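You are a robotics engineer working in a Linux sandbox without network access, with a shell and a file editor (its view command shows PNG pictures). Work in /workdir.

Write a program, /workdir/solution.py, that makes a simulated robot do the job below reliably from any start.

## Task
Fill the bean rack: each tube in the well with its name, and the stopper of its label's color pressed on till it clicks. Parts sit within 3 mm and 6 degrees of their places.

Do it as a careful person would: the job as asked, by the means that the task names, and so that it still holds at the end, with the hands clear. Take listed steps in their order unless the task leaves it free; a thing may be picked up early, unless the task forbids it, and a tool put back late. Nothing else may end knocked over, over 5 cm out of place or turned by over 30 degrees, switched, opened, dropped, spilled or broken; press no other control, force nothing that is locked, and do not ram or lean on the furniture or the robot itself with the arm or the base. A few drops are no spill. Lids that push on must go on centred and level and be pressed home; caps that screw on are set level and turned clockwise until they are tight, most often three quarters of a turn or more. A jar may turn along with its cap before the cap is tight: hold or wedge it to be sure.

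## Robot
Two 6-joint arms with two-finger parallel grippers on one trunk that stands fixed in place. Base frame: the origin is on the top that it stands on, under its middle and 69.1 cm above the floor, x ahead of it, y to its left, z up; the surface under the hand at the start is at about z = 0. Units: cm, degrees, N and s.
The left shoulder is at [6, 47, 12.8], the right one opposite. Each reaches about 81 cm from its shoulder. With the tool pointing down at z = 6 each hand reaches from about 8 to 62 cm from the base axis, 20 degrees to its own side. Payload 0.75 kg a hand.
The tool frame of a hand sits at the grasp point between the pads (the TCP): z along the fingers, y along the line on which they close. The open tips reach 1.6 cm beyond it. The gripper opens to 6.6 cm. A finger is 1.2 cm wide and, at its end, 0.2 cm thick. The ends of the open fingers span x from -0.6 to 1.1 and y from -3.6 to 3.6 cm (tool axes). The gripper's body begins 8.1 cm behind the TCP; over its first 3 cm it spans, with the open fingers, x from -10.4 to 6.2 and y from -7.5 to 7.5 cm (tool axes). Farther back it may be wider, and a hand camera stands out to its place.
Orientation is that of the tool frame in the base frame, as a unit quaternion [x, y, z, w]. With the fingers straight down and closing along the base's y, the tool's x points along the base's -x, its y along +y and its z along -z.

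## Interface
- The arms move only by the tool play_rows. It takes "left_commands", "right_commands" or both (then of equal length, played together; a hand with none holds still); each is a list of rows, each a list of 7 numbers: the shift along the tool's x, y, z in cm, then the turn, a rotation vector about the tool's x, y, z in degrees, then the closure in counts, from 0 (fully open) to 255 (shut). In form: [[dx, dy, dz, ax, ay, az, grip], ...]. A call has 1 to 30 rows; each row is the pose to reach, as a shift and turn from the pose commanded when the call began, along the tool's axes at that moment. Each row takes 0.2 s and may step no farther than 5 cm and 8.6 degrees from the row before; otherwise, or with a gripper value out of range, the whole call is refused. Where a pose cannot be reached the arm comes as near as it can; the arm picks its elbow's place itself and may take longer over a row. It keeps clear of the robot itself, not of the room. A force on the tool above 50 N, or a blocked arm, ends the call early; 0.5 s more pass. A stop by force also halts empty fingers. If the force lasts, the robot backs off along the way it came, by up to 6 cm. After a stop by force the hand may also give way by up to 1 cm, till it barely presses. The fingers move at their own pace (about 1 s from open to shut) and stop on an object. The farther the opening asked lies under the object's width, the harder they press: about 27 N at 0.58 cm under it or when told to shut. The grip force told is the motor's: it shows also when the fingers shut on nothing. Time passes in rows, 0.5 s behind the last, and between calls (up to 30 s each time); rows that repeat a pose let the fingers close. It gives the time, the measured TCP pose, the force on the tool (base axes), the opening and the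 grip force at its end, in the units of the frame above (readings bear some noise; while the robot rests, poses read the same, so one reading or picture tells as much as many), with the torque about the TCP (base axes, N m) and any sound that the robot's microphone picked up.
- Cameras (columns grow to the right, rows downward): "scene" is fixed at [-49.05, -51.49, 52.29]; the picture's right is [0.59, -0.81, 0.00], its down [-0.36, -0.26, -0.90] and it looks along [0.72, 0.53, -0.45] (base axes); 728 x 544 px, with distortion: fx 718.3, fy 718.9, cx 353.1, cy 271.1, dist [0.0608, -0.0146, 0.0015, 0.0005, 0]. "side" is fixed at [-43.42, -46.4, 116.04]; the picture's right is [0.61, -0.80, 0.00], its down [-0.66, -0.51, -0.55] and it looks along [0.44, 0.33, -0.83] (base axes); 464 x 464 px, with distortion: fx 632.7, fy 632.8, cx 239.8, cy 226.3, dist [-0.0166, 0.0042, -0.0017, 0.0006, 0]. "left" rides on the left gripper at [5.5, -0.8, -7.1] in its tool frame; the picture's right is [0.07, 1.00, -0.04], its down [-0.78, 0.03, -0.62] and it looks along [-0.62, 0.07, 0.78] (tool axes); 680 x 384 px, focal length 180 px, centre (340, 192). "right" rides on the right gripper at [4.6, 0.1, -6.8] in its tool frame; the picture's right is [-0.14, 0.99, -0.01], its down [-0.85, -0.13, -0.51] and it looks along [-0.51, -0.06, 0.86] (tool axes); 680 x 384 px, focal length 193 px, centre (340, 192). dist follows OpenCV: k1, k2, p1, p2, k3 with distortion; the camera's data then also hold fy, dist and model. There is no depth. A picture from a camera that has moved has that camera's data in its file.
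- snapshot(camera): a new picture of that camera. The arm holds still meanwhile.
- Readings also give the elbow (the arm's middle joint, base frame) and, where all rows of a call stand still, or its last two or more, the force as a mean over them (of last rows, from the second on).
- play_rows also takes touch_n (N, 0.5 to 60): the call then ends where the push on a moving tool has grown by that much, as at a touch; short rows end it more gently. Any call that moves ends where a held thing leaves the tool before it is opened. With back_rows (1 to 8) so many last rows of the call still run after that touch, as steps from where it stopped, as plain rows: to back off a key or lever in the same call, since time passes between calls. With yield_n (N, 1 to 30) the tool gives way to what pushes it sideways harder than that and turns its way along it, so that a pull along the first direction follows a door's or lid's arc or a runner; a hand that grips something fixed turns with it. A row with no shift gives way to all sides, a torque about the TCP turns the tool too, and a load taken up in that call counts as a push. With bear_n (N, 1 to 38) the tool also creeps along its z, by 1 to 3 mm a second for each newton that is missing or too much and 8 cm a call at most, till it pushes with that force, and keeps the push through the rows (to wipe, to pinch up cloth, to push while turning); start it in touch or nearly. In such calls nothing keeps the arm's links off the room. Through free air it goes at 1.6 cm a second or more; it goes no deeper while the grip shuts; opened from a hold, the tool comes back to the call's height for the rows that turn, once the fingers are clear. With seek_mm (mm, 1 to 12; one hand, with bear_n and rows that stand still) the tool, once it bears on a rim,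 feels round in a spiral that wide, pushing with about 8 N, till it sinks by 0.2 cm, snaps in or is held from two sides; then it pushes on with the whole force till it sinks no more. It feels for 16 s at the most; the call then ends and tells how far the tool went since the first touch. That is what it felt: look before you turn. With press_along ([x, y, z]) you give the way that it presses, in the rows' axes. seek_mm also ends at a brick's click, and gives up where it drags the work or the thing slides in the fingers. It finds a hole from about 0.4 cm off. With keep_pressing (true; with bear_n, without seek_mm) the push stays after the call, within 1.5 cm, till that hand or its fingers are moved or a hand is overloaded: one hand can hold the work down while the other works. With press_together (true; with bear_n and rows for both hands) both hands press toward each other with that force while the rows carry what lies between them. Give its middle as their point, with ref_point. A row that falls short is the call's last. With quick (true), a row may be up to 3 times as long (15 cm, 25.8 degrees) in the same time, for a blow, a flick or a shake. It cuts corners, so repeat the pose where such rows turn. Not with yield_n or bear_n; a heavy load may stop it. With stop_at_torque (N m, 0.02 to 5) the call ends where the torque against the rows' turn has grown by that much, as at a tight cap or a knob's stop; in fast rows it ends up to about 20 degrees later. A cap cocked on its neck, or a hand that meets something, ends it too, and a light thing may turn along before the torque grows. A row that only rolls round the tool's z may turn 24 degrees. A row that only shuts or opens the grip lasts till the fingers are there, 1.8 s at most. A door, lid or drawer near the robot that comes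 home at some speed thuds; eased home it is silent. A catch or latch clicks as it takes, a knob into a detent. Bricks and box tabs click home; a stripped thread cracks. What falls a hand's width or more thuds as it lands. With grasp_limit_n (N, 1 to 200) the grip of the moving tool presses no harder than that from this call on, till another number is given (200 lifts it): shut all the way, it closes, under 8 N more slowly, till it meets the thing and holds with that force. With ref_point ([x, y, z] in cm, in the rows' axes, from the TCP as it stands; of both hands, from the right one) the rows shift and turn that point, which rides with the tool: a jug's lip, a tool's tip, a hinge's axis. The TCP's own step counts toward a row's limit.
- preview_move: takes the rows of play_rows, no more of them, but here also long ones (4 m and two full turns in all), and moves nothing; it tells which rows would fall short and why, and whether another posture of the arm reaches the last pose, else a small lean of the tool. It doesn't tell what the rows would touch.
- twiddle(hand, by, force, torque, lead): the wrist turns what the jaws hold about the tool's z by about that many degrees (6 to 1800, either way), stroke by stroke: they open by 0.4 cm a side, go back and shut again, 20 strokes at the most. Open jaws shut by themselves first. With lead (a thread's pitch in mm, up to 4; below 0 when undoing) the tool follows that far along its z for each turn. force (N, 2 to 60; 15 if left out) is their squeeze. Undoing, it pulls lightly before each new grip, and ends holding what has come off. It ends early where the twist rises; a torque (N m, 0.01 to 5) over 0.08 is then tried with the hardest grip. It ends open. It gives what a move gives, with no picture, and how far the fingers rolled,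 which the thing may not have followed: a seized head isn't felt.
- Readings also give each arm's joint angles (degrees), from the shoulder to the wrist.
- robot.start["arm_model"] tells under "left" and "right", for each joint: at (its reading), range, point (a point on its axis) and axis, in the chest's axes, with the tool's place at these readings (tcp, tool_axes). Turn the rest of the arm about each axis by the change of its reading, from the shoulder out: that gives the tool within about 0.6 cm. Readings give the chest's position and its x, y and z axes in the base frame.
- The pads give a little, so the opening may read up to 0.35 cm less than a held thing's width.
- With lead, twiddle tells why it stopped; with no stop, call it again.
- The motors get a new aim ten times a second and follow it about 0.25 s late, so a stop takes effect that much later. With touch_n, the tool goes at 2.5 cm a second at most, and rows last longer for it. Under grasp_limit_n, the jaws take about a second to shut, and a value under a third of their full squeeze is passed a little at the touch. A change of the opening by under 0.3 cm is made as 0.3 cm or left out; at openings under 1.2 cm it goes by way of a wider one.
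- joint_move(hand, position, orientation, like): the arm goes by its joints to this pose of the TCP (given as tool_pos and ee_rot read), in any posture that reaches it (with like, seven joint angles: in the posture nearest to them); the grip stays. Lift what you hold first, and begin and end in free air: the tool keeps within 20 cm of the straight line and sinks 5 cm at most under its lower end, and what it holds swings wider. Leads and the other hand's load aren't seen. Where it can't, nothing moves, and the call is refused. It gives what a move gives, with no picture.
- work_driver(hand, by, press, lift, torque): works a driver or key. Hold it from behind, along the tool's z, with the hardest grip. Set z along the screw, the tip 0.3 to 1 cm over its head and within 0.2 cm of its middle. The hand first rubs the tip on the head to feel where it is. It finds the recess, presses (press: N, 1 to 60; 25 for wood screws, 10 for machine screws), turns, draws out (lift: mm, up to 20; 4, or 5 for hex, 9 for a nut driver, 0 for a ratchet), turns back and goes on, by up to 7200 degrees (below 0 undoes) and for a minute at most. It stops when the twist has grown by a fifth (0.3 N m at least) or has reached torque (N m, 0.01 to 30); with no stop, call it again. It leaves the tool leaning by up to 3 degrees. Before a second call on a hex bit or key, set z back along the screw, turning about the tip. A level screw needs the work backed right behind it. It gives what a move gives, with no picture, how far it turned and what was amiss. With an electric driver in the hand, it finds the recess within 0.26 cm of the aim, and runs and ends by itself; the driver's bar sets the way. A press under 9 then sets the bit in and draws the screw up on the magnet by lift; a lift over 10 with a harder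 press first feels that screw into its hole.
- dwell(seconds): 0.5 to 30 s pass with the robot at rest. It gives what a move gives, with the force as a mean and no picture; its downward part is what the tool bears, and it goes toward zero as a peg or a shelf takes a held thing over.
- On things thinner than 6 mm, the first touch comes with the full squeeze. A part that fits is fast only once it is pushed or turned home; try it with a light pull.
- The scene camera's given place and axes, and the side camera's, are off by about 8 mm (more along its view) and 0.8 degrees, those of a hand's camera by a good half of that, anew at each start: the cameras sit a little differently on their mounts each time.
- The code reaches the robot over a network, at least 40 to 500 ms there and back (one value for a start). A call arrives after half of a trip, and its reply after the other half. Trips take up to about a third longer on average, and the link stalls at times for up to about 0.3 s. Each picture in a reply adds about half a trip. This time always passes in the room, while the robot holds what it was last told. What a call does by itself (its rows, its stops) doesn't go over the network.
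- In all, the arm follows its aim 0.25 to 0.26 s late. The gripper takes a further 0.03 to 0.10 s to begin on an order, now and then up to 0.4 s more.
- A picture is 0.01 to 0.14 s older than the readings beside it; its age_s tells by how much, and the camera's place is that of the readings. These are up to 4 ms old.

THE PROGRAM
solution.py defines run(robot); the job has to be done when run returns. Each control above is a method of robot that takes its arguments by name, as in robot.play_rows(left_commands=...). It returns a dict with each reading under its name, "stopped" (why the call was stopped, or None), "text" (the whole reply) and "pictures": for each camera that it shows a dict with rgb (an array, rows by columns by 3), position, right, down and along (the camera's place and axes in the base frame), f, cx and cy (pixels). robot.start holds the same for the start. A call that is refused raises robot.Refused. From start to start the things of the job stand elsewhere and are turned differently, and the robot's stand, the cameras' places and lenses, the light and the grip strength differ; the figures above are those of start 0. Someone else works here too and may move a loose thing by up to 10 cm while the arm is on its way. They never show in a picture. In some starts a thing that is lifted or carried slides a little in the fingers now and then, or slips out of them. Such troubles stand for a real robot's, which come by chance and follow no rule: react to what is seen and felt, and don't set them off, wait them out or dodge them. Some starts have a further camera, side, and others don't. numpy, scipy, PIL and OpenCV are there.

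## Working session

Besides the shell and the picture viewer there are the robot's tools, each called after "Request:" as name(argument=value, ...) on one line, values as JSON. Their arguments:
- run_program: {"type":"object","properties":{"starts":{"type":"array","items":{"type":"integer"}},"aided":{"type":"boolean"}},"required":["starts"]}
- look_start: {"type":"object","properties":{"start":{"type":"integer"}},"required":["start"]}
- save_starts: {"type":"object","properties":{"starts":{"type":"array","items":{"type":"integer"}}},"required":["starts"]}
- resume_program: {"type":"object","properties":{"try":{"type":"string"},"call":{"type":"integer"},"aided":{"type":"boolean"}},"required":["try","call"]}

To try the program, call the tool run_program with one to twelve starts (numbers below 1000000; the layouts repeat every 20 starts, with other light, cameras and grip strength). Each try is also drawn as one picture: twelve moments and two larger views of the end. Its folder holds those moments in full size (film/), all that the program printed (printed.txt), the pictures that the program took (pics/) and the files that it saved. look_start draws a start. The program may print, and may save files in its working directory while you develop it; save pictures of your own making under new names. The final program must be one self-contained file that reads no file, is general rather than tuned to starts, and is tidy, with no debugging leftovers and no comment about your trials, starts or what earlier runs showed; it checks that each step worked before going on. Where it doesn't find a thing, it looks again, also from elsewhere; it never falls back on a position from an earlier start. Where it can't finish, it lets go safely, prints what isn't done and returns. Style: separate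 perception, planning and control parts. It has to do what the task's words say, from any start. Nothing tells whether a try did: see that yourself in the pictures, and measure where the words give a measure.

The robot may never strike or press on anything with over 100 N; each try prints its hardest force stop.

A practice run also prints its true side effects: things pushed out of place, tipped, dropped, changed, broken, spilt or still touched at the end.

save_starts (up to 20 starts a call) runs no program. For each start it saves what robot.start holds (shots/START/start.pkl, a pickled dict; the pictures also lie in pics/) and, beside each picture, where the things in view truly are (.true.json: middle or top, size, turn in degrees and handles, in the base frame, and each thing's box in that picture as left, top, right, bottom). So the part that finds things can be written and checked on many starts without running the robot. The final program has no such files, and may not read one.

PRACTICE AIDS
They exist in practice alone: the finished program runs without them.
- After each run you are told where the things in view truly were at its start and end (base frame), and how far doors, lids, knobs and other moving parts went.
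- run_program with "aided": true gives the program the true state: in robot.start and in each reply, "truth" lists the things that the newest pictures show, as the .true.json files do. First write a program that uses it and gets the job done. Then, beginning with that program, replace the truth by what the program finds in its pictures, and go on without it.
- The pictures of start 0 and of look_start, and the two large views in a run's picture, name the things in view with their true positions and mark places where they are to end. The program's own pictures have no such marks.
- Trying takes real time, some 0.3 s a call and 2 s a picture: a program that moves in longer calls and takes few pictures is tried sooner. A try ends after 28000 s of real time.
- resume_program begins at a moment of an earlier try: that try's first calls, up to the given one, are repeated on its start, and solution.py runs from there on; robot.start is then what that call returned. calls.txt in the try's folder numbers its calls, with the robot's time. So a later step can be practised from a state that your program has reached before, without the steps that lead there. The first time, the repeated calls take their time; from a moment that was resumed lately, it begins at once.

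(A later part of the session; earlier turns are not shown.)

Request:
run_program(starts=[100,101,102,103,104,105,106,107,108,109])

```text
start 100: the program ran to its end; ended at 622 s after 360 calls; force stops 0; side effects: none; picture: runs/014_start100/film.png
truly, at the start (base frame, cm): java bean tube middle [44.6, 16.3, 4.6], turned -19.0 degrees; decaf bean tube middle [40.4, 11.3, 4.6], turned -150.0 degrees; kenya bean tube middle [28.0, -27.3, 4.6], turned 161.0 degrees; peru bean tube middle [38.9, -11.9, 4.6], turned 9.0 degrees; blue stopper middle [4.9, -30.0, 1.2], turned -89.0 degrees; yellow stopper middle [35.1, -31.1, 1.2], turned -67.0 degrees; red stopper middle [17.4, 12.4, 1.2], turned -141.0 degrees; green stopper middle [18.1, -11.5, 1.2], turned -56.0 degrees; steel pitcher middle [32.2, 23.3, 6.7], turned -127.0 degrees; bean rack middle [30.7, -5.1, 1.6], turned -103.0 degrees; coffee tin middle [55.3, -14.6, 5.0], turned 172.0 degrees; scrap tray middle [37.7, 41.8, 1.0], turned -126.0 degrees
truly, at the end (base frame, cm): java bean tube middle [34.1, 3.2, 5.2], turned 66.0 degrees; decaf bean tube middle [32.7, -2.6, 5.2], turned 164.0 degrees; kenya bean tube middle [31.4, -8.3, 5.2], turned -170.0 degrees; peru bean tube middle [30.1, -14.0, 5.2], turned 75.0 degrees; blue stopper middle [34.1, 3.2, 10.3], turned 88.0 degrees; yellow stopper middle [32.7, -2.6, 10.3], turned -22.0 degrees; red stopper middle [31.4, -8.3, 10.3], turned -148.0 degrees; green stopper middle [30.1, -14.0, 10.3], turned -148.0 degrees; red seal middle [24.5, 51.9, 0.9], turned 97.0 degrees; steel pitcher middle [32.2, 23.3, 6.7], turned -127.0 degrees; scrap tray middle [37.7, 41.8, 1.0], turned -126.0 degrees; cracked seal middle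 [44.2, 55.5, 0.9], turned 111.0 degrees; drip nozzle middle [17.5, -73.7, 5.9], turned 68.0 degrees; valve block middle [17.5, -73.7, 4.2], turned -112.0 degrees
Setback: the blue tube is not where it was.
Setback: the blue tube is not where it was.
The bean rack is filled.

start 101: the program ran to its end; ended at 473 s after 306 calls; force stops 0; side effects: none; picture: runs/014_start101/film.png
truly, at the start (base frame, cm): peru bean tube middle [29.6, -29.1, 4.1], turned -157.0 degrees; kenya bean tube middle [37.3, 22.1, 4.1], turned 113.0 degrees; decaf bean tube middle [46.8, -18.2, 4.1], turned -76.0 degrees; java bean tube middle [42.4, 8.1, 4.1], turned -119.0 degrees; green stopper middle [30.7, 19.3, 1.0], turned 121.0 degrees; red stopper middle [26.4, -20.4, 1.0], turned -108.0 degrees; yellow stopper middle [6.6, 15.0, 1.0], turned 34.0 degrees; blue stopper middle [19.0, -5.8, 1.0], turned 86.0 degrees; dish soap middle [44.1, -5.7, 11.1], turned 39.0 degrees; bean rack middle [29.0, -1.6, 1.4], turned -95.0 degrees; scrap tray middle [34.3, 41.1, 0.9], turned -50.0 degrees
truly, at the end (base frame, cm): peru bean tube middle [31.1, 6.6, 4.7], turned -115.0 degrees; kenya bean tube middle [30.5, 0.9, 4.7], turned 29.0 degrees; decaf bean tube middle [30.2, -4.9, 4.7], turned -8.0 degrees; java bean tube middle [29.6, -10.6, 4.7], turned -125.0 degrees; green stopper middle [31.1, 6.6, 9.3], turned 32.0 degrees; red stopper middle [30.5, 0.9, 9.3], turned -96.0 degrees; yellow stopper middle [30.2, -4.9, 9.3], turned 42.0 degrees; blue stopper middle [29.6, -10.6, 9.3], turned -12.0 degrees; scrap tray middle [34.3, 41.1, 0.9], turned -50.0 degrees; red seal middle [25.0, 51.9, 0.7], turned 127.0 degrees; cracked seal middle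 [43.2, 51.8, 0.7], turned 100.0 degrees; drip nozzle middle [29.0, -67.5, 2.8], turned 117.0 degrees; valve block middle [29.0, -67.5, 1.0], turned -63.0 degrees; tap leaflet middle [56.7, 65.3, 13.3], turned -90.0 degrees
The bean rack is filled.

start 102: the program ran to its end; ended at 445 s after 289 calls; force stops 0; side effects: none; picture: runs/014_start102/film.png
truly, at the start (base frame, cm): kenya bean tube middle [50.2, -9.3, 3.5], turned 13.0 degrees; java bean tube middle [36.4, -0.7, 3.5], turned -106.0 degrees; decaf bean tube middle [23.2, 31.3, 3.5], turned -158.0 degrees; peru bean tube middle [8.4, -2.4, 3.5], turned -87.0 degrees; red stopper middle [31.5, -32.2, 0.5], turned -53.0 degrees; blue stopper middle [15.4, 16.5, 0.5], turned 136.0 degrees; yellow stopper middle [21.4, -22.8, 0.5], turned -144.0 degrees; green stopper middle [13.1, -8.4, 0.5], turned 89.0 degrees; bean rack middle [26.6, -1.3, 0.9], turned -90.0 degrees; white pail middle [44.8, 21.6, 7.2], turned -82.0 degrees; dish soap middle [57.3, -22.2, 10.7], turned 172.0 degrees; coffee tin middle [60.3, 3.6, 4.4], turned -41.0 degrees; scrap tray middle [32.0, 42.8, 0.6], turned -63.0 degrees
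truly, at the end (base frame, cm): kenya bean tube middle [28.0, 8.1, 4.1], turned 115.0 degrees; java bean tube middle [28.1, 1.9, 4.1], turned -53.0 degrees; decaf bean tube middle [28.2, -4.4, 4.1], turned 147.0 degrees; peru bean tube middle [28.2, -10.6, 4.1], turned 175.0 degrees; red stopper middle [28.0, 8.1, 8.6], turned -34.0 degrees; blue stopper middle [28.1, 1.9, 8.6], turned 130.0 degrees; yellow stopper middle [28.2, -4.4, 8.6], turned -108.0 degrees; green stopper middle [28.2, -10.6, 8.6], turned 113.0 degrees; scrap tray middle [32.0, 42.8, 0.6], turned -63.0 degrees; red seal middle [20.0, 51.5, 0.4], turned 77.0 degrees; cracked seal middle [35.8, 57.9, 0.4], turned 55.0 degrees; white pail middle [44.8, 21.6, 7.2], turned -82.0 degrees; drip nozzle middle [25.4, -67.5, 2.9], turned 123.0 degrees; tap leaflet middle [47.7, 64.4, 12.5], turned -84.0 degrees; valve block middle [25.4, -67.5, 1.2], turned -57.0 degrees; dish soap middle [57.3, -22.2, 10.7], turned 172.0 degrees
The bean rack is filled.

start 103: the program ran to its end; ended at 590 s after 318 calls; force stops 0; side effects: none; picture: runs/014_start103/film.png
truly, at the start (base frame, cm): java bean tube middle [32.0, -6.6, 4.1], turned -140.0 degrees; peru bean tube middle [6.7, -16.8, 4.1], turned 44.0 degrees; kenya bean tube middle [37.1, -24.3, 4.1], turned -166.0 degrees; decaf bean tube middle [18.4, 17.2, 4.1], turned 0.0 degrees; blue stopper middle [49.9, 17.0, 1.0], turned -56.0 degrees; green stopper middle [29.1, 17.0, 1.0], turned -117.0 degrees; red stopper middle [41.3, -7.2, 1.0], turned 120.0 degrees; yellow stopper middle [37.2, -16.7, 1.0], turned -25.0 degrees; dish soap middle [39.1, 6.6, 11.1], turned 146.0 degrees; bean rack middle [22.6,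 -4.3, 1.4], turned -96.0 degrees; coffee tin middle [58.7, 3.0, 4.9], turned 20.0 degrees; scrap tray middle [27.8, 37.7, 1.0], turned -51.0 degrees; cracked seal middle [33.2, 45.7, 0.8], turned 66.0 degrees
truly, at the end (base frame, cm): java bean tube middle [25.0, 4.4, 4.7], turned -98.0 degrees; peru bean tube middle [24.3, -1.5, 4.7], turned 36.0 degrees; kenya bean tube middle [23.7, -7.5, 4.7], turned -137.0 degrees; decaf bean tube middle [23.1, -13.2, 4.7], turned 29.0 degrees; blue stopper middle [25.0, 4.4, 9.4], turned -149.0 degrees; green stopper middle [24.3, -1.5, 9.4], turned 106.0 degrees; red stopper middle [23.7, -7.5, 9.4], turned -88.0 degrees; yellow stopper middle [23.1, -13.2, 9.4], turned 9.0 degrees; scrap tray middle [27.8, 37.7, 1.0], turned -51.0 degrees; cracked seal middle [33.2, 45.7, 0.8], turned 66.0 degrees; red seal middle [25.9, 49.6, 0.8], turned 137.0 degrees; tap leaflet middle [54.9, 60.8, 13.7], turned -115.0 degrees; dish soap middle [39.1, 6.6, 11.1], turned 146.0 degrees
Setback: the rack is not where it was.
The bean rack is filled.

start 104: the program ran to its end; ended at 516 s after 293 calls; force stops 0; side effects: none; picture: runs/014_start104/film.png
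truly, at the start (base frame, cm): decaf bean tube middle [33.1, -19.6, 3.7], turned 17.0 degrees; java bean tube middle [20.8, 34.9, 3.7], turned 63.0 degrees; peru bean tube middle [40.0, 9.8, 3.7], turned -108.0 degrees; kenya bean tube middle [17.2, 20.3, 3.7], turned 74.0 degrees; yellow stopper middle [37.8, -14.5, 0.4], turned 112.0 degrees; blue stopper middle [17.5, -5.7, 0.4], turned 83.0 degrees; green stopper middle [16.6, 13.1, 0.4], turned 129.0 degrees; red stopper middle [28.4, 23.6, 0.4], turned 15.0 degrees; bean rack middle [30.2, 4.4, 0.8], turned -85.0 degrees; coffee tin middle [56.7, 4.5, 4.2], turned 140.0 degrees; scrap tray middle [32.0, 44.4, 0.2], turned -43.0 degrees; red seal middle [26.6, 54.3, 0.1], turned 58.0 degrees
truly, at the end (base frame, cm): decaf bean tube middle [30.7, 13.2, 4.3], turned 9.0 degrees; java bean tube middle [31.3, 7.3, 4.3], turned 13.0 degrees; peru bean tube middle [31.8, 1.6, 4.3], turned 166.0 degrees; kenya bean tube middle [32.3, -4.1, 4.3], turned 77.0 degrees; yellow stopper middle [30.7, 13.2, 9.2], turned 106.0 degrees; blue stopper middle [31.3, 7.3, 9.2], turned 72.0 degrees; green stopper middle [31.8, 1.6, 9.2], turned 126.0 degrees; red stopper middle [32.3, -4.1, 9.2], turned 14.0 degrees; scrap tray middle [32.0, 44.4, 0.2], turned -43.0 degrees; red seal middle [26.6, 54.3, 0.1], turned 58.0 degrees; cracked seal middle [33.1, 61.4, 0.1], turned 148.0 degrees; drip nozzle middle [21.0, -65.1, -2.1], turned 54.0 degrees; tap leaflet middle [51.8, 66.3, 13.1], turned -101.0 degrees; valve block middle [21.0, -65.1, -3.9], turned -126.0 degrees
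The bean rack is filled.

start 105: the program ran to its end; ended at 501 s after 315 calls; force stops 0; side effects: none; picture: runs/014_start105/film.png
truly, at the start (base frame, cm): decaf bean tube middle [25.9, 15.6, 3.9], turned -15.0 degrees; java bean tube middle [51.6, -6.2, 3.9], turned -62.0 degrees; kenya bean tube middle [34.1, -19.3, 3.9], turned -52.0 degrees; peru bean tube middle [57.2, -28.7, 3.9], turned 68.0 degrees; yellow stopper middle [41.7, -19.2, 0.4], turned -110.0 degrees; blue stopper middle [52.1, 23.2, 0.4], turned 53.0 degrees; red stopper middle [19.3, -1.3, 0.4], turned 50.0 degrees; green stopper middle [28.2, 8.6, 0.4], turned -151.0 degrees; bean rack middle [39.7, 1.5, 0.8], turned -76.0 degrees; steel pitcher middle [18.8, -28.1, 5.8], turned -108.0 degrees; scrap tray middle [32.2, 40.3, 0.2], turned -39.0 degrees; white pail middle [46.3, -46.3, 6.9], turned -159.0 degrees; dish soap middle [70.0, 11.3, 10.3], turned -114.0 degrees
truly, at the end (base frame, cm): decaf bean tube middle [38.9, 10.5, 4.5], turned -35.0 degrees; java bean tube middle [40.3, 4.8, 4.5], turned -47.0 degrees; kenya bean tube middle [41.8, -1.0, 4.5], turned 0.0 degrees; peru bean tube middle [43.1, -6.8, 4.5], turned 154.0 degrees; yellow stopper middle [38.9, 10.5, 9.7], turned 171.0 degrees; blue stopper middle [40.3, 4.8, 9.7], turned -1.0 degrees; red stopper middle [41.8, -1.0, 9.7], turned 56.0 degrees; green stopper middle [43.1, -6.8, 9.7], turned -83.0 degrees; steel pitcher middle [18.8, -28.1, 5.8], turned -108.0 degrees; white pail middle [46.3, -46.3, 6.9], turned -159.0 degrees; scrap tray middle [32.2, 40.3, 0.2], turned -39.0 degrees; red seal middle [26.4, 60.0, -0.1], turned 97.0 degrees; cracked seal middle [34.6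, 58.1, -0.1], turned 132.0 degrees; slotted board middle [27.6, -76.2, 4.5], turned -85.0 degrees; valve block middle [52.8, -66.9, 5.2], turned -69.0 degrees
The bean rack is filled.

start 106: the program ran to its end; ended at 539 s after 295 calls; force stops 0; side effects: none; picture: runs/014_start106/film.png
truly, at the start (base frame, cm): peru bean tube middle [43.5, -1.0, 3.8], turned -33.0 degrees; decaf bean tube middle [25.4, 25.0, 3.8], turned 175.0 degrees; java bean tube middle [28.5, -16.0, 3.8], turned 60.0 degrees; kenya bean tube middle [0.8, 29.2, 3.8], turned 107.0 degrees; green stopper middle [16.1, 6.3, 0.4], turned -153.0 degrees; yellow stopper middle [18.1, -10.7, 0.4], turned 59.0 degrees; blue stopper middle [44.8, -11.3, 0.4], turned -149.0 degrees; red stopper middle [46.0, 24.9, 0.4], turned -110.0 degrees; bean rack middle [30.5, 8.7, 0.9], turned -88.0 degrees; coffee tin middle [54.8, 35.9, 4.2], turned -2.0 degrees; drip nozzle middle [36.0, -59.4, 4.4], turned 108.0 degrees; valve block middle [36.0, -59.4, 2.7], turned -72.0 degrees; scrap tray middle [28.1, 50.1, 0.4], turned -136.0 degrees
truly, at the end (base frame, cm): peru bean tube middle [31.6, 17.1, 4.5], turned -61.0 degrees; decaf bean tube middle [31.8, 11.5, 4.5], turned 137.0 degrees; java bean tube middle [31.9, 5.9, 4.5], turned 70.0 degrees; kenya bean tube middle [32.2, 0.2, 4.5], turned 62.0 degrees; green stopper middle [31.6, 17.1, 9.6], turned -157.0 degrees; yellow stopper middle [31.8, 11.5, 9.6], turned 53.0 degrees; blue stopper middle [31.9, 5.9, 9.6], turned -112.0 degrees; red stopper middle [32.2, 0.2, 9.6], turned 83.0 degrees; scrap tray middle [28.1, 50.1, 0.4], turned -136.0 degrees; drip nozzle middle [36.0, -59.4, 4.4], turned 108.0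 degrees; valve block middle [36.0, -59.4, 2.7], turned -72.0 degrees; red seal middle [26.1, 61.3, 0.1], turned 113.0 degrees; cracked seal middle [35.7, 60.6, 0.1], turned 115.0 degrees; slotted board middle [17.5, -66.6, 2.0], turned -85.0 degrees; coffee tin middle [54.8, 35.9, 4.2], turned -2.0 degrees; white drip cone middle [40.9, -66.5, 2.3], turned 59.0 degrees
The bean rack is filled.

start 107: the program ran to its end; ended at 961 s after 463 calls; force stops 0; side effects: none; picture: runs/014_start107/film.png
truly, at the start (base frame, cm): peru bean tube middle [34.1, 23.7, 3.7], turned 80.0 degrees; decaf bean tube middle [41.1, 4.8, 3.7], turned 36.0 degrees; kenya bean tube middle [45.7, -18.1, 3.7], turned -156.0 degrees; java bean tube middle [15.5, -30.5, 3.7], turned 82.0 degrees; green stopper middle [19.9, -19.0, 0.4], turned -76.0 degrees; yellow stopper middle [34.3, 11.6, 0.4], turned 130.0 degrees; red stopper middle [43.9, -5.8, 0.4], turned 129.0 degrees; blue stopper middle [18.9, 4.6, 0.4], turned 64.0 degrees; bean rack middle [30.9, -9.0, 0.8], turned -94.0 degrees; scrap tray middle [39.4, 33.2, 0.2], turned -108.0 degrees; dish soap middle [63.8, -2.3, 10.4], turned 22.0 degrees; white pail middle [40.6, -44.3, 7.0], turned 68.0 degrees; red seal middle [35.1, 46.1, 0.0], turned 64.0 degrees
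truly, at the end (base frame, cm): peru bean tube middle [33.2, 0.3, 4.3], turned 61.0 degrees; decaf bean tube middle [32.7, -6.0, 4.3], turned -21.0 degrees; kenya bean tube middle [49.5, -25.6, 1.0], turned -153.0 degrees; java bean tube middle [31.8, -18.6, 4.3], turned 71.0 degrees; green stopper middle [33.2, 0.3, 9.3], turned 11.0 degrees; yellow stopper middle [32.7, -6.0, 9.3], turned 99.0 degrees; red stopper middle [43.9, -5.8, 0.4], turned 129.0 degrees; blue stopper middle [31.8, -18.6, 9.3], turned -24.0 degrees; white pail middle [40.6, -44.3, 7.0], turned 68.0 degrees; red seal middle [35.1, 46.1, 0.0], turned 64.0 degrees; scrap tray middle [39.4, 33.2, 0.2], turned -108.0 degrees; cracked seal middle [42.0, 50.4, 0.0], turned 124.0 degrees; tap leaflet middle [61.0, 53.8, 12.3], turned -91.0 degrees
Setback: the red tube slipped out of the fingers.
Setback: nothing that is left to do can be seen and reached.
Setback: nothing that is left to do can be seen and reached.
Setback: nothing that is left to do can be seen and reached.
Setback: nothing that is left to do can be seen and reached.
Not done: red tube, red stopper

start 108: the program ran to its end; ended at 559 s after 331 calls; force stops 0; side effects: none; picture: runs/014_start108/film.png
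truly, at the start (base frame, cm): kenya bean tube middle [50.5, -30.8, 3.5], turned 46.0 degrees; java bean tube middle [20.0, -5.2, 3.5], turned -39.0 degrees; decaf bean tube middle [35.9, 21.9, 3.5], turned -41.0 degrees; peru bean tube middle [26.8, -23.8, 3.5], turned -126.0 degrees; red stopper middle [41.3, -5.6, 0.4], turned 51.0 degrees; blue stopper middle [26.8, -37.8, 0.4], turned 163.0 degrees; yellow stopper middle [17.4, 14.6, 0.4], turned 86.0 degrees; green stopper middle [31.9, 29.0, 0.4], turned -59.0 degrees; coffee tin middle [40.0, -20.9, 4.3], turned -117.0 degrees; bean rack middle [30.5, -3.3, 0.8], turned -86.0 degrees; dish soap middle [61.9, -20.5, 10.5], turned 7.0 degrees; scrap tray middle [30.9, 42.0, 0.4], turned -116.0 degrees; cracked seal middle [30.3, 51.6, 0.2], turned 138.0 degrees
truly, at the end (base frame, cm): kenya bean tube middle [31.3, 5.2, 4.1], turned -180.0 degrees; java bean tube middle [31.7, -0.4, 4.1], turned -36.0 degrees; decaf bean tube middle [32.1, -6.0, 4.1], turned -80.0 degrees; peru bean tube middle [32.5, -11.6, 4.1], turned -138.0 degrees; red stopper middle [31.3, 5.2, 8.7], turned -24.0 degrees; blue stopper middle [31.7, -0.4, 8.7], turned -131.0 degrees; yellow stopper middle [32.1, -6.0, 8.7], turned 77.0 degrees; green stopper middle [32.5, -11.6, 8.7], turned 150.0 degrees; scrap tray middle [30.9, 42.0, 0.4], turned -116.0 degrees; cracked seal middle [30.3, 51.6, 0.2], turned 138.0 degrees; red seal middle [21.8, 55.7, 0.2], turned 66.0 degrees; coffee tin middle [40.0, -20.9, 4.3], turned -117.0 degrees; tap leaflet middle [51.6, 66.4, 13.2], turned -96.0 degrees; drip nozzle middle [30.8, -74.3, 4.5], turned 134.0 degrees; valve block middle [30.8, -74.3, 2.9], turned -46.0 degrees
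The bean rack is filled.

start 109: the program ran to its end; ended at 540 s after 312 calls; force stops 0; side effects: none; picture: runs/014_start109/film.png
truly, at the start (base frame, cm): decaf bean tube middle [33.2, -28.7, 3.7], turned -122.0 degrees; kenya bean tube middle [38.7, 6.7, 3.7], turned -178.0 degrees; peru bean tube middle [40.8, 29.6, 3.7], turned -149.0 degrees; java bean tube middle [20.5, 24.7, 3.7], turned -137.0 degrees; yellow stopper middle [7.2, 16.6, 0.4], turned 92.0 degrees; red stopper middle [43.0, 0.8, 0.4], turned -29.0 degrees; green stopper middle [15.9, 8.9, 0.4], turned -4.0 degrees; blue stopper middle [41.2, -19.9, 0.4], turned 27.0 degrees; bean rack middle [30.1, 1.8, 0.8], turned -87.0 degrees; coffee tin middle [59.9, -23.1, 4.2], turned 39.0 degrees; scrap tray middle [33.9, 54.2, 0.3], turned -149.0 degrees
truly, at the end (base frame, cm): decaf bean tube middle [30.9, 10.9, 4.3], turned -120.0 degrees; kenya bean tube middle [31.3, 4.9, 4.3], turned 99.0 degrees; peru bean tube middle [31.5, -1.1, 4.3], turned 148.0 degrees; java bean tube middle [32.0, -7.0, 4.3], turned -145.0 degrees; yellow stopper middle [30.9, 10.9, 9.1], turned 90.0 degrees; red stopper middle [31.3, 4.9, 9.1], turned -36.0 degrees; green stopper middle [31.5, -1.1, 9.1], turned -22.0 degrees; blue stopper middle [32.0, -7.0, 9.1], turned 46.0 degrees; scrap tray middle [33.9, 54.2, 0.3], turned -149.0 degrees; drip nozzle middle [34.3, -63.6, 3.2], turned 101.0 degrees; valve block middle [34.3, -63.6, 1.4], turned -79.0 degrees; red seal middle [26.4, 64.7, 0.0], turned 40.0 degrees; cracked seal middle [38.6, 62.6, 0.0], turned 126.0 degrees; white drip cone middle [33.4, -70.5, 1.1], turned 90.0 degrees; narrow board middle [18.4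, -73.0, 0.7], turned -90.0 degrees
Setback: the yellow stopper is not where it was.
The bean rack is filled.
```

```bash
cd /workdir && ls runs/014_start107 && cat runs/014_start107/printed.txt && ls runs/014_start107/pics | tail -30 && tail -40 runs/014_start107/calls.txt
```

```text
calls.txt
film
film.png
pics
printed.txt
solution.py
Setback: the red tube slipped out of the fingers.
Setback: nothing that is left to do can be seen and reached.
Setback: nothing that is left to do can be seen and reached.
Setback: nothing that is left to do can be seen and reached.
Setback: nothing that is left to do can be seen and reached.
Not done: red tube, red stopper
473_left.json
473_left.png
475_left.json
475_left.png
477_left.json
477_left.png
479_left.json
479_left.png
481_left.json
481_left.png
484_left.json
484_left.png
486_right.json
486_right.png
488_right.json
488_right.png
490_right.json
490_right.png
492_right.json
492_right.png
494_right.json
494_right.png
496_right.json
496_right.png
498_right.json
498_right.png
499_scene.json
499_scene.png
500_side.json
500_side.png
424 873.9 s play_rows
425 874.1 s snapshot
426 877.0 s play_rows
427 877.2 s snapshot
428 881.2 s play_rows
429 881.4 s snapshot
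430 883.9 s play_rows
431 884.1 s snapshot
432 884.4 s snapshot
433 884.7 s snapshot
434 905.5 s play_rows
435 905.7 s snapshot
436 908.5 s play_rows
437 908.7 s snapshot
438 911.6 s play_rows
439 911.8 s snapshot
440 914.8 s play_rows
441 915.0 s snapshot
442 920.1 s play_rows
443 920.3 s snapshot
444 927.2 s play_rows
445 927.4 s snapshot
446 931.2 s play_rows
447 931.5 s snapshot
448 934.5 s play_rows
449 934.8 s snapshot
450 937.6 s play_rows
451 937.8 s snapshot
452 940.7 s play_rows
453 940.9 s snapshot
454 943.9 s play_rows
455 944.1 s snapshot
456 949.1 s play_rows
457 949.4 s snapshot
458 956.2 s play_rows
459 956.4 s snapshot
460 960.0 s play_rows
461 960.2 s snapshot
462 960.5 s snapshot
463 960.8 s snapshot
```

```bash
cd /workdir && cat src/d_plan.py
```

```text
from c2_find import *  # DEV

# =============================================================================
# Planning
# =============================================================================

FULL_OPENING, RELEASE_OPENING = 6.6, 5.2
FINGER_TIP = np.array([[0.78, 0, 1.6], [-0.2, 0, 1.6]])

# Where the pads take a part: in tool axes, and how far up the part, the usual height first.
PADS = {"tube": np.array([0.2, 0, 0.3]), "stopper": np.array([0.2, 0, 0.85])}
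GRASP_HEIGHTS = {"tube": (6.7, 4.6, 2.5), "stopper": (1.63,)}

# A way to take a part: how far up, at what angle between the fingers and its axis, and with which tool axes.
Grasp = collections.namedtuple("Grasp", "cost hand height lean axes")
# A way to carry it: the tool's axes at the end, and the spot on the table, or None for the part's seat.
Carry = collections.namedtuple("Carry", "cost grasp axes spot")


def least_cost(ways):
    return min((way.cost for way in ways), default=math.inf)


def by_cost(ways, extra=0.0):
    """The possible ones of these ways, each dearer by extra, the cheapest first."""
    dearer = (way._replace(cost=way.cost + extra) for way in ways)
    return sorted((way for way in dearer if way.cost < math.inf), key=lambda way: way.cost)


def segment_distance(points, start, end):
    way = np.subtract(end, start)
    share = np.clip((points - start) @ way / (way @ way), 0, 1)
    return np.linalg.norm(points - start - share[..., None] * way, axis=-1)


class Planner:
    """Chooses hands, grips and routes that the arms can reach and that keep clear of things."""

    HEADINGS = np.radians(np.arange(-150, 151, 15))
    LEANS = np.radians([0, 10, 20, 30, 40, -15])
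    ANY_LEANS = np.radians([0, 180] + [way * lean for lean in (20, 40, 52, 62, 75, 90, 105, 128, 140, 160)
                                       for way in (1, -1)])
    TURNS = np.radians([0, 90, -90, 180])

    def __init__(self, world, clutter, arms):
        self.world, self.clutter, self.arms = world, clutter, arms

    # ---- reach and room

    def joints(self, hand, poses):
        """Joint readings for true poses, and whether the arm is then off its limits and not nearly stretched."""
        q = self.world.joints_for(hand, stacked(poses))
        low, high = self.arms[hand].kinematics.limits.T
        return q, ((q > low + 0.03) & (q < high - 0.03)).all(axis=1) & (q[:, 2] > 0.45) & (q[:, 4] > 0.15)

    def fixtures(self, hand, alone):
        """The mast, the other arm's base and, unless it will have made way, that arm, as (start, end, radius)."""
        other = self.arms[HANDS[1 - HANDS.index(hand)]]
        points, tool = other.kinematics.chain(other.joints)[2], other.pose
        fixed = [([0, 0, -5], [0, 0, 1], MAST_RADIUS), ([0, 0, 0], [0, 0, 9], 4.2), ([0, 0, 9], [-15, 0, 55], 3.0),
                 (points[1] - 20 * UP, points[1], BASE_RADIUS)]
        arm = [(points[1], points[2], 5.0), (points[2], points[4], 4.5), (points[4], tool.pos, 5.0),
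               (*tool.apply(np.array([[-5.0, 0, -10], [1.0, 0, -10]])), 9.0)]
        return fixed if alone else fixed + arm

    def outline(self, opening, load=None):
        """Balls that outline a hand and the part that it holds, with room for that to slide down, in tool axes."""
        balls = hand_balls(round(opening, 1))
        if load:
            rings = np.vstack([arc(load.radius, z, 0, 2 * math.pi, 8)[0] for z in np.linspace(-1.2, load.height, 4)])
            balls = np.vstack([balls, np.pad(load.hold.apply(rings * self.world.scale), ((0, 0), (0, 1)))])
        return balls

    def room(self, hand, path, balls, ignore=(), alone=False):
        """For each set of joint angles, the least gap between the arm with these balls and everything else."""
        world, kinematics = self.world, self.arms[hand].kinematics
        points, radii = arm_balls(kinematics, path, world.tool_pose(hand, path), balls)
        points, radii = points[:, :-5], radii[:-5]
        gaps = [segment_distance(points, start, end) - radius for start, end, radius in self.fixtures(hand, alone)]
        gaps += [world.distance(part, points) for part in world.known_parts() if part not in ignore and not part.hold]
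        gaps.append(self.clutter.distance(points))
        gaps.append(np.where(radii > 0, points[..., 2] - world.table + 0.5, np.inf))
        own_base = segment_distance(points, kinematics.shoulder - 20 * UP, kinematics.shoulder - 3 * UP) - BASE_RADIUS
        gaps.append(np.where(radii < 2, own_base, np.inf))
        return (np.min(gaps, axis=0) - radii).min(axis=1)

    def cheapest(self, hand, poses, opening, rise, ignore):
        """Of these poses, the one that the hand takes up best when it comes down by rise: (cost, axes)."""
        if not poses:
            return math.inf, None
        q, reached = self.joints(hand, poses + [pose.raised(rise) for pose in poses])
        usable = np.flatnonzero(reached.reshape(2, -1).all(axis=0))
        if not len(usable):
            return math.inf, None
        room = self.room(hand, q[np.r_[usable, usable + len(poses)]], self.outline(opening), ignore, alone=True)
        room = room.reshape(2, -1).min(axis=0)
        angles = np.degrees(q[usable])
        cost = (np.interp(room, [0.2, 0.6, 1.2, 2.0, 4.0], [20, 6, 1.5, 0.5, 0], left=math.inf)
                + np.interp(angles[:, 2], [26, 40, 60], [4, 1, 0]) + np.interp(angles[:, 4], [10, 30], [3, 0])
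                + 0.3 * (angles[:, 5] / 90) ** 2 + (angles[:, 3] / 60) ** 2)
        return cost.min(), poses[usable[cost.argmin()]].axes

    def all_round(self, hand, place, lean):
        """Tool axes with this lean toward every side, beginning from the way the arm points."""
        dx, dy, _ = place - self.arms[hand].kinematics.shoulder
        return [tool_axes(math.atan2(dy, dx) + heading, lean) for heading in self.HEADINGS]

    # ---- grips

    def grip(self, part, pose, height, axes):
        """The tool pose with these axes that has the pads so far up a part in this pose, and the tips off the table."""
        tool = Pose(pose.apply(height * self.world.scale[2] * UP) - axes @ PADS[part.kind], axes)
        return tool.raised(max(0.0, self.world.table + 0.35 - tool.apply(FINGER_TIP)[:, 2].min()))

    def grasp(self, part, pose, hand, height, lean):
        """The best way for a hand to take a part so far up, with the fingers at this angle to its axis."""
        axis = pose.axes[:, 2]
        if abs(axis[2]) > 0.97:
            options = self.all_round(hand, pose.pos, lean if axis[2] > 0 else lean - math.pi)
        else:
            across = unit(np.cross(axis, UP))
            options = [np.c_[np.cross(y, axis), y, axis] @ tool_axes(0, lean) for y in (across, -across)]
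        grips = [self.grip(part, pose, height, axes) for axes in options if axes[2, 2] < -0.55]
        cost, axes = self.cheapest(hand, grips, FULL_OPENING, 6, [part])
        if cost < math.inf:
            hides_label = part.kind == "tube" and lean < 0
            cost += (tilt_of(-axes[:, 2]) / (23 if axis[2] > 0.97 else 35)) ** 2 + 2 * hides_label
        return Grasp(cost + 0.5 * (GRASP_HEIGHTS[part.kind][0] - height), hand, height, lean, axes)

    def grasps(self, part, pose):
        """The usual ways to take an upright part; failing these, all that there are."""
        def among(heights, leans):
            return by_cost(self.grasp(part, pose, *choice) for choice in itertools.product(HANDS, heights, leans))

        usual = among(GRASP_HEIGHTS[part.kind][:1], self.LEANS) if pose.axes[2, 2] > 0.97 else []
        return usual or among(GRASP_HEIGHTS[part.kind], self.ANY_LEANS)

    def release(self, part, grasp, ends, spot, onto=None):
        """The carry to the best of these ends, each given as the part's pose and the tool's axes."""
        grips = [self.grip(part, pose, grasp.height, axes) for pose, axes in ends]
        cost, axes = self.cheapest(grasp.hand, grips, RELEASE_OPENING, 8 if part.kind == "tube" else 5, [part, onto])
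        return Carry(grasp.cost + cost, grasp, axes, spot)

    def seatings(self, part, grasps, seat):
        """Carries to a part's seat, with those of these grasps that are near enough to the usual ones."""
        foot, onto = seat
        return by_cost(
            self.release(part, grasp,
                         [(Pose(foot, np.eye(3)), axes) for axes in self.all_round(grasp.hand, foot, grasp.lean)],
                         None, onto)
            for grasp in grasps if -0.45 < grasp.lean < 0.85 and grasp.height > GRASP_HEIGHTS[part.kind][0] - 1)

    def left_at(self, part, grasp, axes, spot):
        """How a part in this grasp comes to rest on a spot when the tool has these axes."""
        return self.world.resting(part, spot, -axes @ [math.sin(grasp.lean), 0, math.cos(grasp.lean)])

    def landings(self, part, grasps, spot, turn):
        """Carries that leave a part on a spot, turned from upright by so much about the line between the pads."""
        return by_cost(
            self.release(part, grasp, [(self.left_at(part, grasp, axes, spot), axes)
                                       for axes in self.all_round(grasp.hand, spot, grasp.lean - turn)], spot)
            for grasp in grasps if abs(wrap(grasp.lean - turn)) < (1.0 if turn else 1.4))

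    def free_spots(self, part, turn):
        """Spots on the table with room for a part that is turned so, those within easy reach of both hands first."""
        world, needed = self.world, 6.5 if turn and part.kind == "tube" else 4
        spots = level_grid(np.arange(12.0, 48, 2), np.arange(-30.0, 31, 2), world.table).reshape(-1, 3)
        gaps = [world.distance(other, spots + UP) for other in world.known_parts() if other is not part]
        room = np.min(gaps + [self.clutter.distance(spots + UP), np.hypot(*spots[:, :2].T) - 8], axis=0)
        reach = np.max([np.hypot(*(spots - arm.kinematics.shoulder)[:, :2].T) for arm in self.arms.values()], axis=0)
        chosen = []
        for k in np.argsort(0.5 * np.maximum(reach, 52) - np.minimum(room, 8)):
            if room[k] > needed and len(chosen) < 10 and all(norm(spots[k] - other) > 7 for other in chosen):
                chosen.append(spots[k])
        return chosen

    def vacant(self, part, seat):
        """Whether no part of another colour stands or lies where this one belongs."""
        core = seat[0] + np.linspace(0, part.height * UP, 8)
        return all(self.world.distance(other, core).min() > part.radius + 0.2
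                   for other in self.world.known_parts() if other.colour not in (None, part.colour) and not other.hold)

    def cost_onward(self, part, carry, seat):
        """What it costs to bring a part on to its seat from where this carry leaves it."""
        pose = self.left_at(part, *carry[1:])
        if pose.axes[2, 2] > 0.97:
            return 4 + least_cost(self.seatings(part, self.grasps(part, pose), seat))
        turns, steps = (self.TURNS[:1], 12) if pose.axes[2, 2] > -0.97 else (self.TURNS[1:3], 25)
        return steps + min(least_cost(self.landings(part, self.grasps(part, pose), carry.spot, turn)) for turn in turns)

    def ways(self, part, seat):
        """Carries that bring a part to its seat, or to a spot and a pose from which it gets there better."""
        pose = self.world.pose(part)
        upright, vacant = pose.axes[2, 2] > 0.97, self.vacant(part, seat)
        if upright and not vacant and pose.pos[2] < self.world.table + 0.3:
            return []
        grasps = self.grasps(part, pose)
        ways = self.seatings(part, grasps, seat) if upright and vacant else []
        for turn, content in zip(self.TURNS, [6] if upright else [14, 23, 23, 38]):
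            for spot in self.free_spots(part, turn):
                landings = self.landings(part, grasps, spot, turn) if least_cost(ways) > content else []
                if landings:
                    ways += by_cost(landings[:1] if turn else landings, self.cost_onward(part, landings[0], seat))
        return by_cost(ways)

    def way_on(self, hand, part, seat):
        """The carry of a held part to its seat, if one is given and in reach, or else to a free spot; or None."""
        height = part.hold.inverse().apply(PADS[part.kind])[2] / self.world.scale[2]
        held = [Grasp(0, hand, height, math.atan2(-part.hold.axes[0, 2], -part.hold.axes[2, 2]), None)]
        ways = self.seatings(part, held, seat) if seat and self.vacant(part, seat) else []
        for turn in self.TURNS:
            for spot in self.free_spots(part, turn):
                ways += by_cost(self.landings(part, held, spot, turn), 8 + 8 * abs(turn))
        return min(ways, key=lambda way: way.cost, default=None)

    def press(self, stopper):
        """How shut fingers press best on the middle of a stopper: (cost, hand, tool axes, the point that touches)."""
        top, options = self.world.point(stopper, CAP_TOP * UP), []
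        for hand, lean in itertools.product(HANDS, self.LEANS[self.LEANS >= 0]):
            tip = FINGER_TIP[0] if lean else FINGER_TIP.mean(axis=0)
            cost, axes = self.cheapest(hand, [Pose(top - axes @ tip, axes) for axes in self.all_round(hand, top, lean)],
                                       0.0, 4, [stopper])
            options.append((cost + (lean / 0.3) ** 2, hand, axes, tip))
        return min(options, key=lambda option: option[0])

    # ---- routes

    def line(self, hand, start, end):
        """Joint angles along a straight way, or None."""
        shares = np.linspace(0, 1, 2 + int(norm(end.pos - start.pos) / 1.5))[1:]
        path, _ = self.joints(hand, [start.toward(end, share) for share in shares])
        return path if np.isfinite(path).all() else None

    def climb(self, hand, pose, height):
        """Poses that lead up to a height: straight up past the parts, then drawing in rather than stretching."""
        inward = unit((self.arms[hand].kinematics.shoulder - pose.pos) * [1, 1, 0])
        poses, steps = [pose], math.ceil((height - pose.pos[2] - 0.1) / 1.5)
        for _ in range(steps):
            higher = poses[-1].raised((height - pose.pos[2]) / steps)
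            options = [higher.shifted(pull * inward) for pull in (0, 0.5, 1, 2, 3.5, -1, -2)]
            q, reached = self.joints(hand, options + poses[-1:])
            reached = reached[:-1] & ((higher.pos[2] < 19) | (q[:-1, 2] > min(q[-1, 2], 0.8)))
            if not reached.any():
                break
            poses.append(options[reached.argmax()])
        return poses

    def swing(self, hand, start, end, bow):
        """Poses from one to another round the arm's waist, bowed outward by so much on the way."""
        kinematics, ends = self.arms[hand].kinematics, []
        for pos, axes in (start, end):
            dx, dy, _ = pos - kinematics.shoulder
            waist = math.atan2(dy, dx)
            ends.append([math.hypot(dx, dy), waist, pos[2], waist + wrap(math.atan2(-axes[0, 1], axes[1, 1]) - waist)])
        change = np.subtract(ends[1], ends[0])
        rest = rotvec(start.axes.T @ rot(-change[3] * UP) @ end.axes)
        count = 2 + int(max((norm(end.pos - start.pos) + 2 * abs(bow)) / 1.5, abs(change[3]) / 0.12, norm(rest) / 0.12))
        poses = []
        for share in np.linspace(0, 1, count):
            out, waist, z, _ = ends[0] + share * change
            out += bow * math.sin(math.pi * share)
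            pos = np.r_[kinematics.shoulder[:2] + [out * math.cos(waist), out * math.sin(waist)], z]
            poses.append(Pose(pos, rot(share * change[3] * UP) @ start.axes @ rot(share * rest)))
        return poses

    def route(self, hand, start, goal, balls, wanted=2.5):
        """The lowest way up, across and down with the wanted room, else the roomiest: legs of joint angles, or None."""
        if not self.joints(hand, [goal])[1].all():
            return None
        rises = [self.climb(hand, pose, 42) for pose in (start, goal)]
        paths = [self.joints(hand, poses)[0] for poses in rises]
        paths[0][0] = self.arms[hand].joints
        rooms = [self.room(hand, path, balls) for path in paths]
        most, legs = 0.2, None
        for height, bow in itertools.product(np.arange(min(start.pos[2], goal.pos[2]), 44, 3), (0, -7, -15, 7)):
            tops = [sum(pose.pos[2] < height + 0.7 for pose in poses[1:]) for poses in rises]
            across, reached = self.joints(hand, self.swing(hand, rises[0][tops[0]], rises[1][tops[1]], bow)[1:])
            if not reached.all() or abs(np.diff(across, axis=0)).max(initial=0) > 0.6:
                continue
            room = self.room(hand, across, balls).min()
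            for beside, top in zip(rooms, tops):
                if beside[:top + 1].min() < beside[0] - 0.3:
                    room = min(room, beside[:top + 1].min())
            if room > most + 0.1:
                up, down = paths[0][1:tops[0] + 1], paths[1][:tops[1]][::-1]
                most, legs = room, [leg for leg in (up, across, down) if len(leg)]
            if room >= wanted:
                break
        if most < 2: debug("   route room", round(most, 2))  # DEV2
        return legs
```

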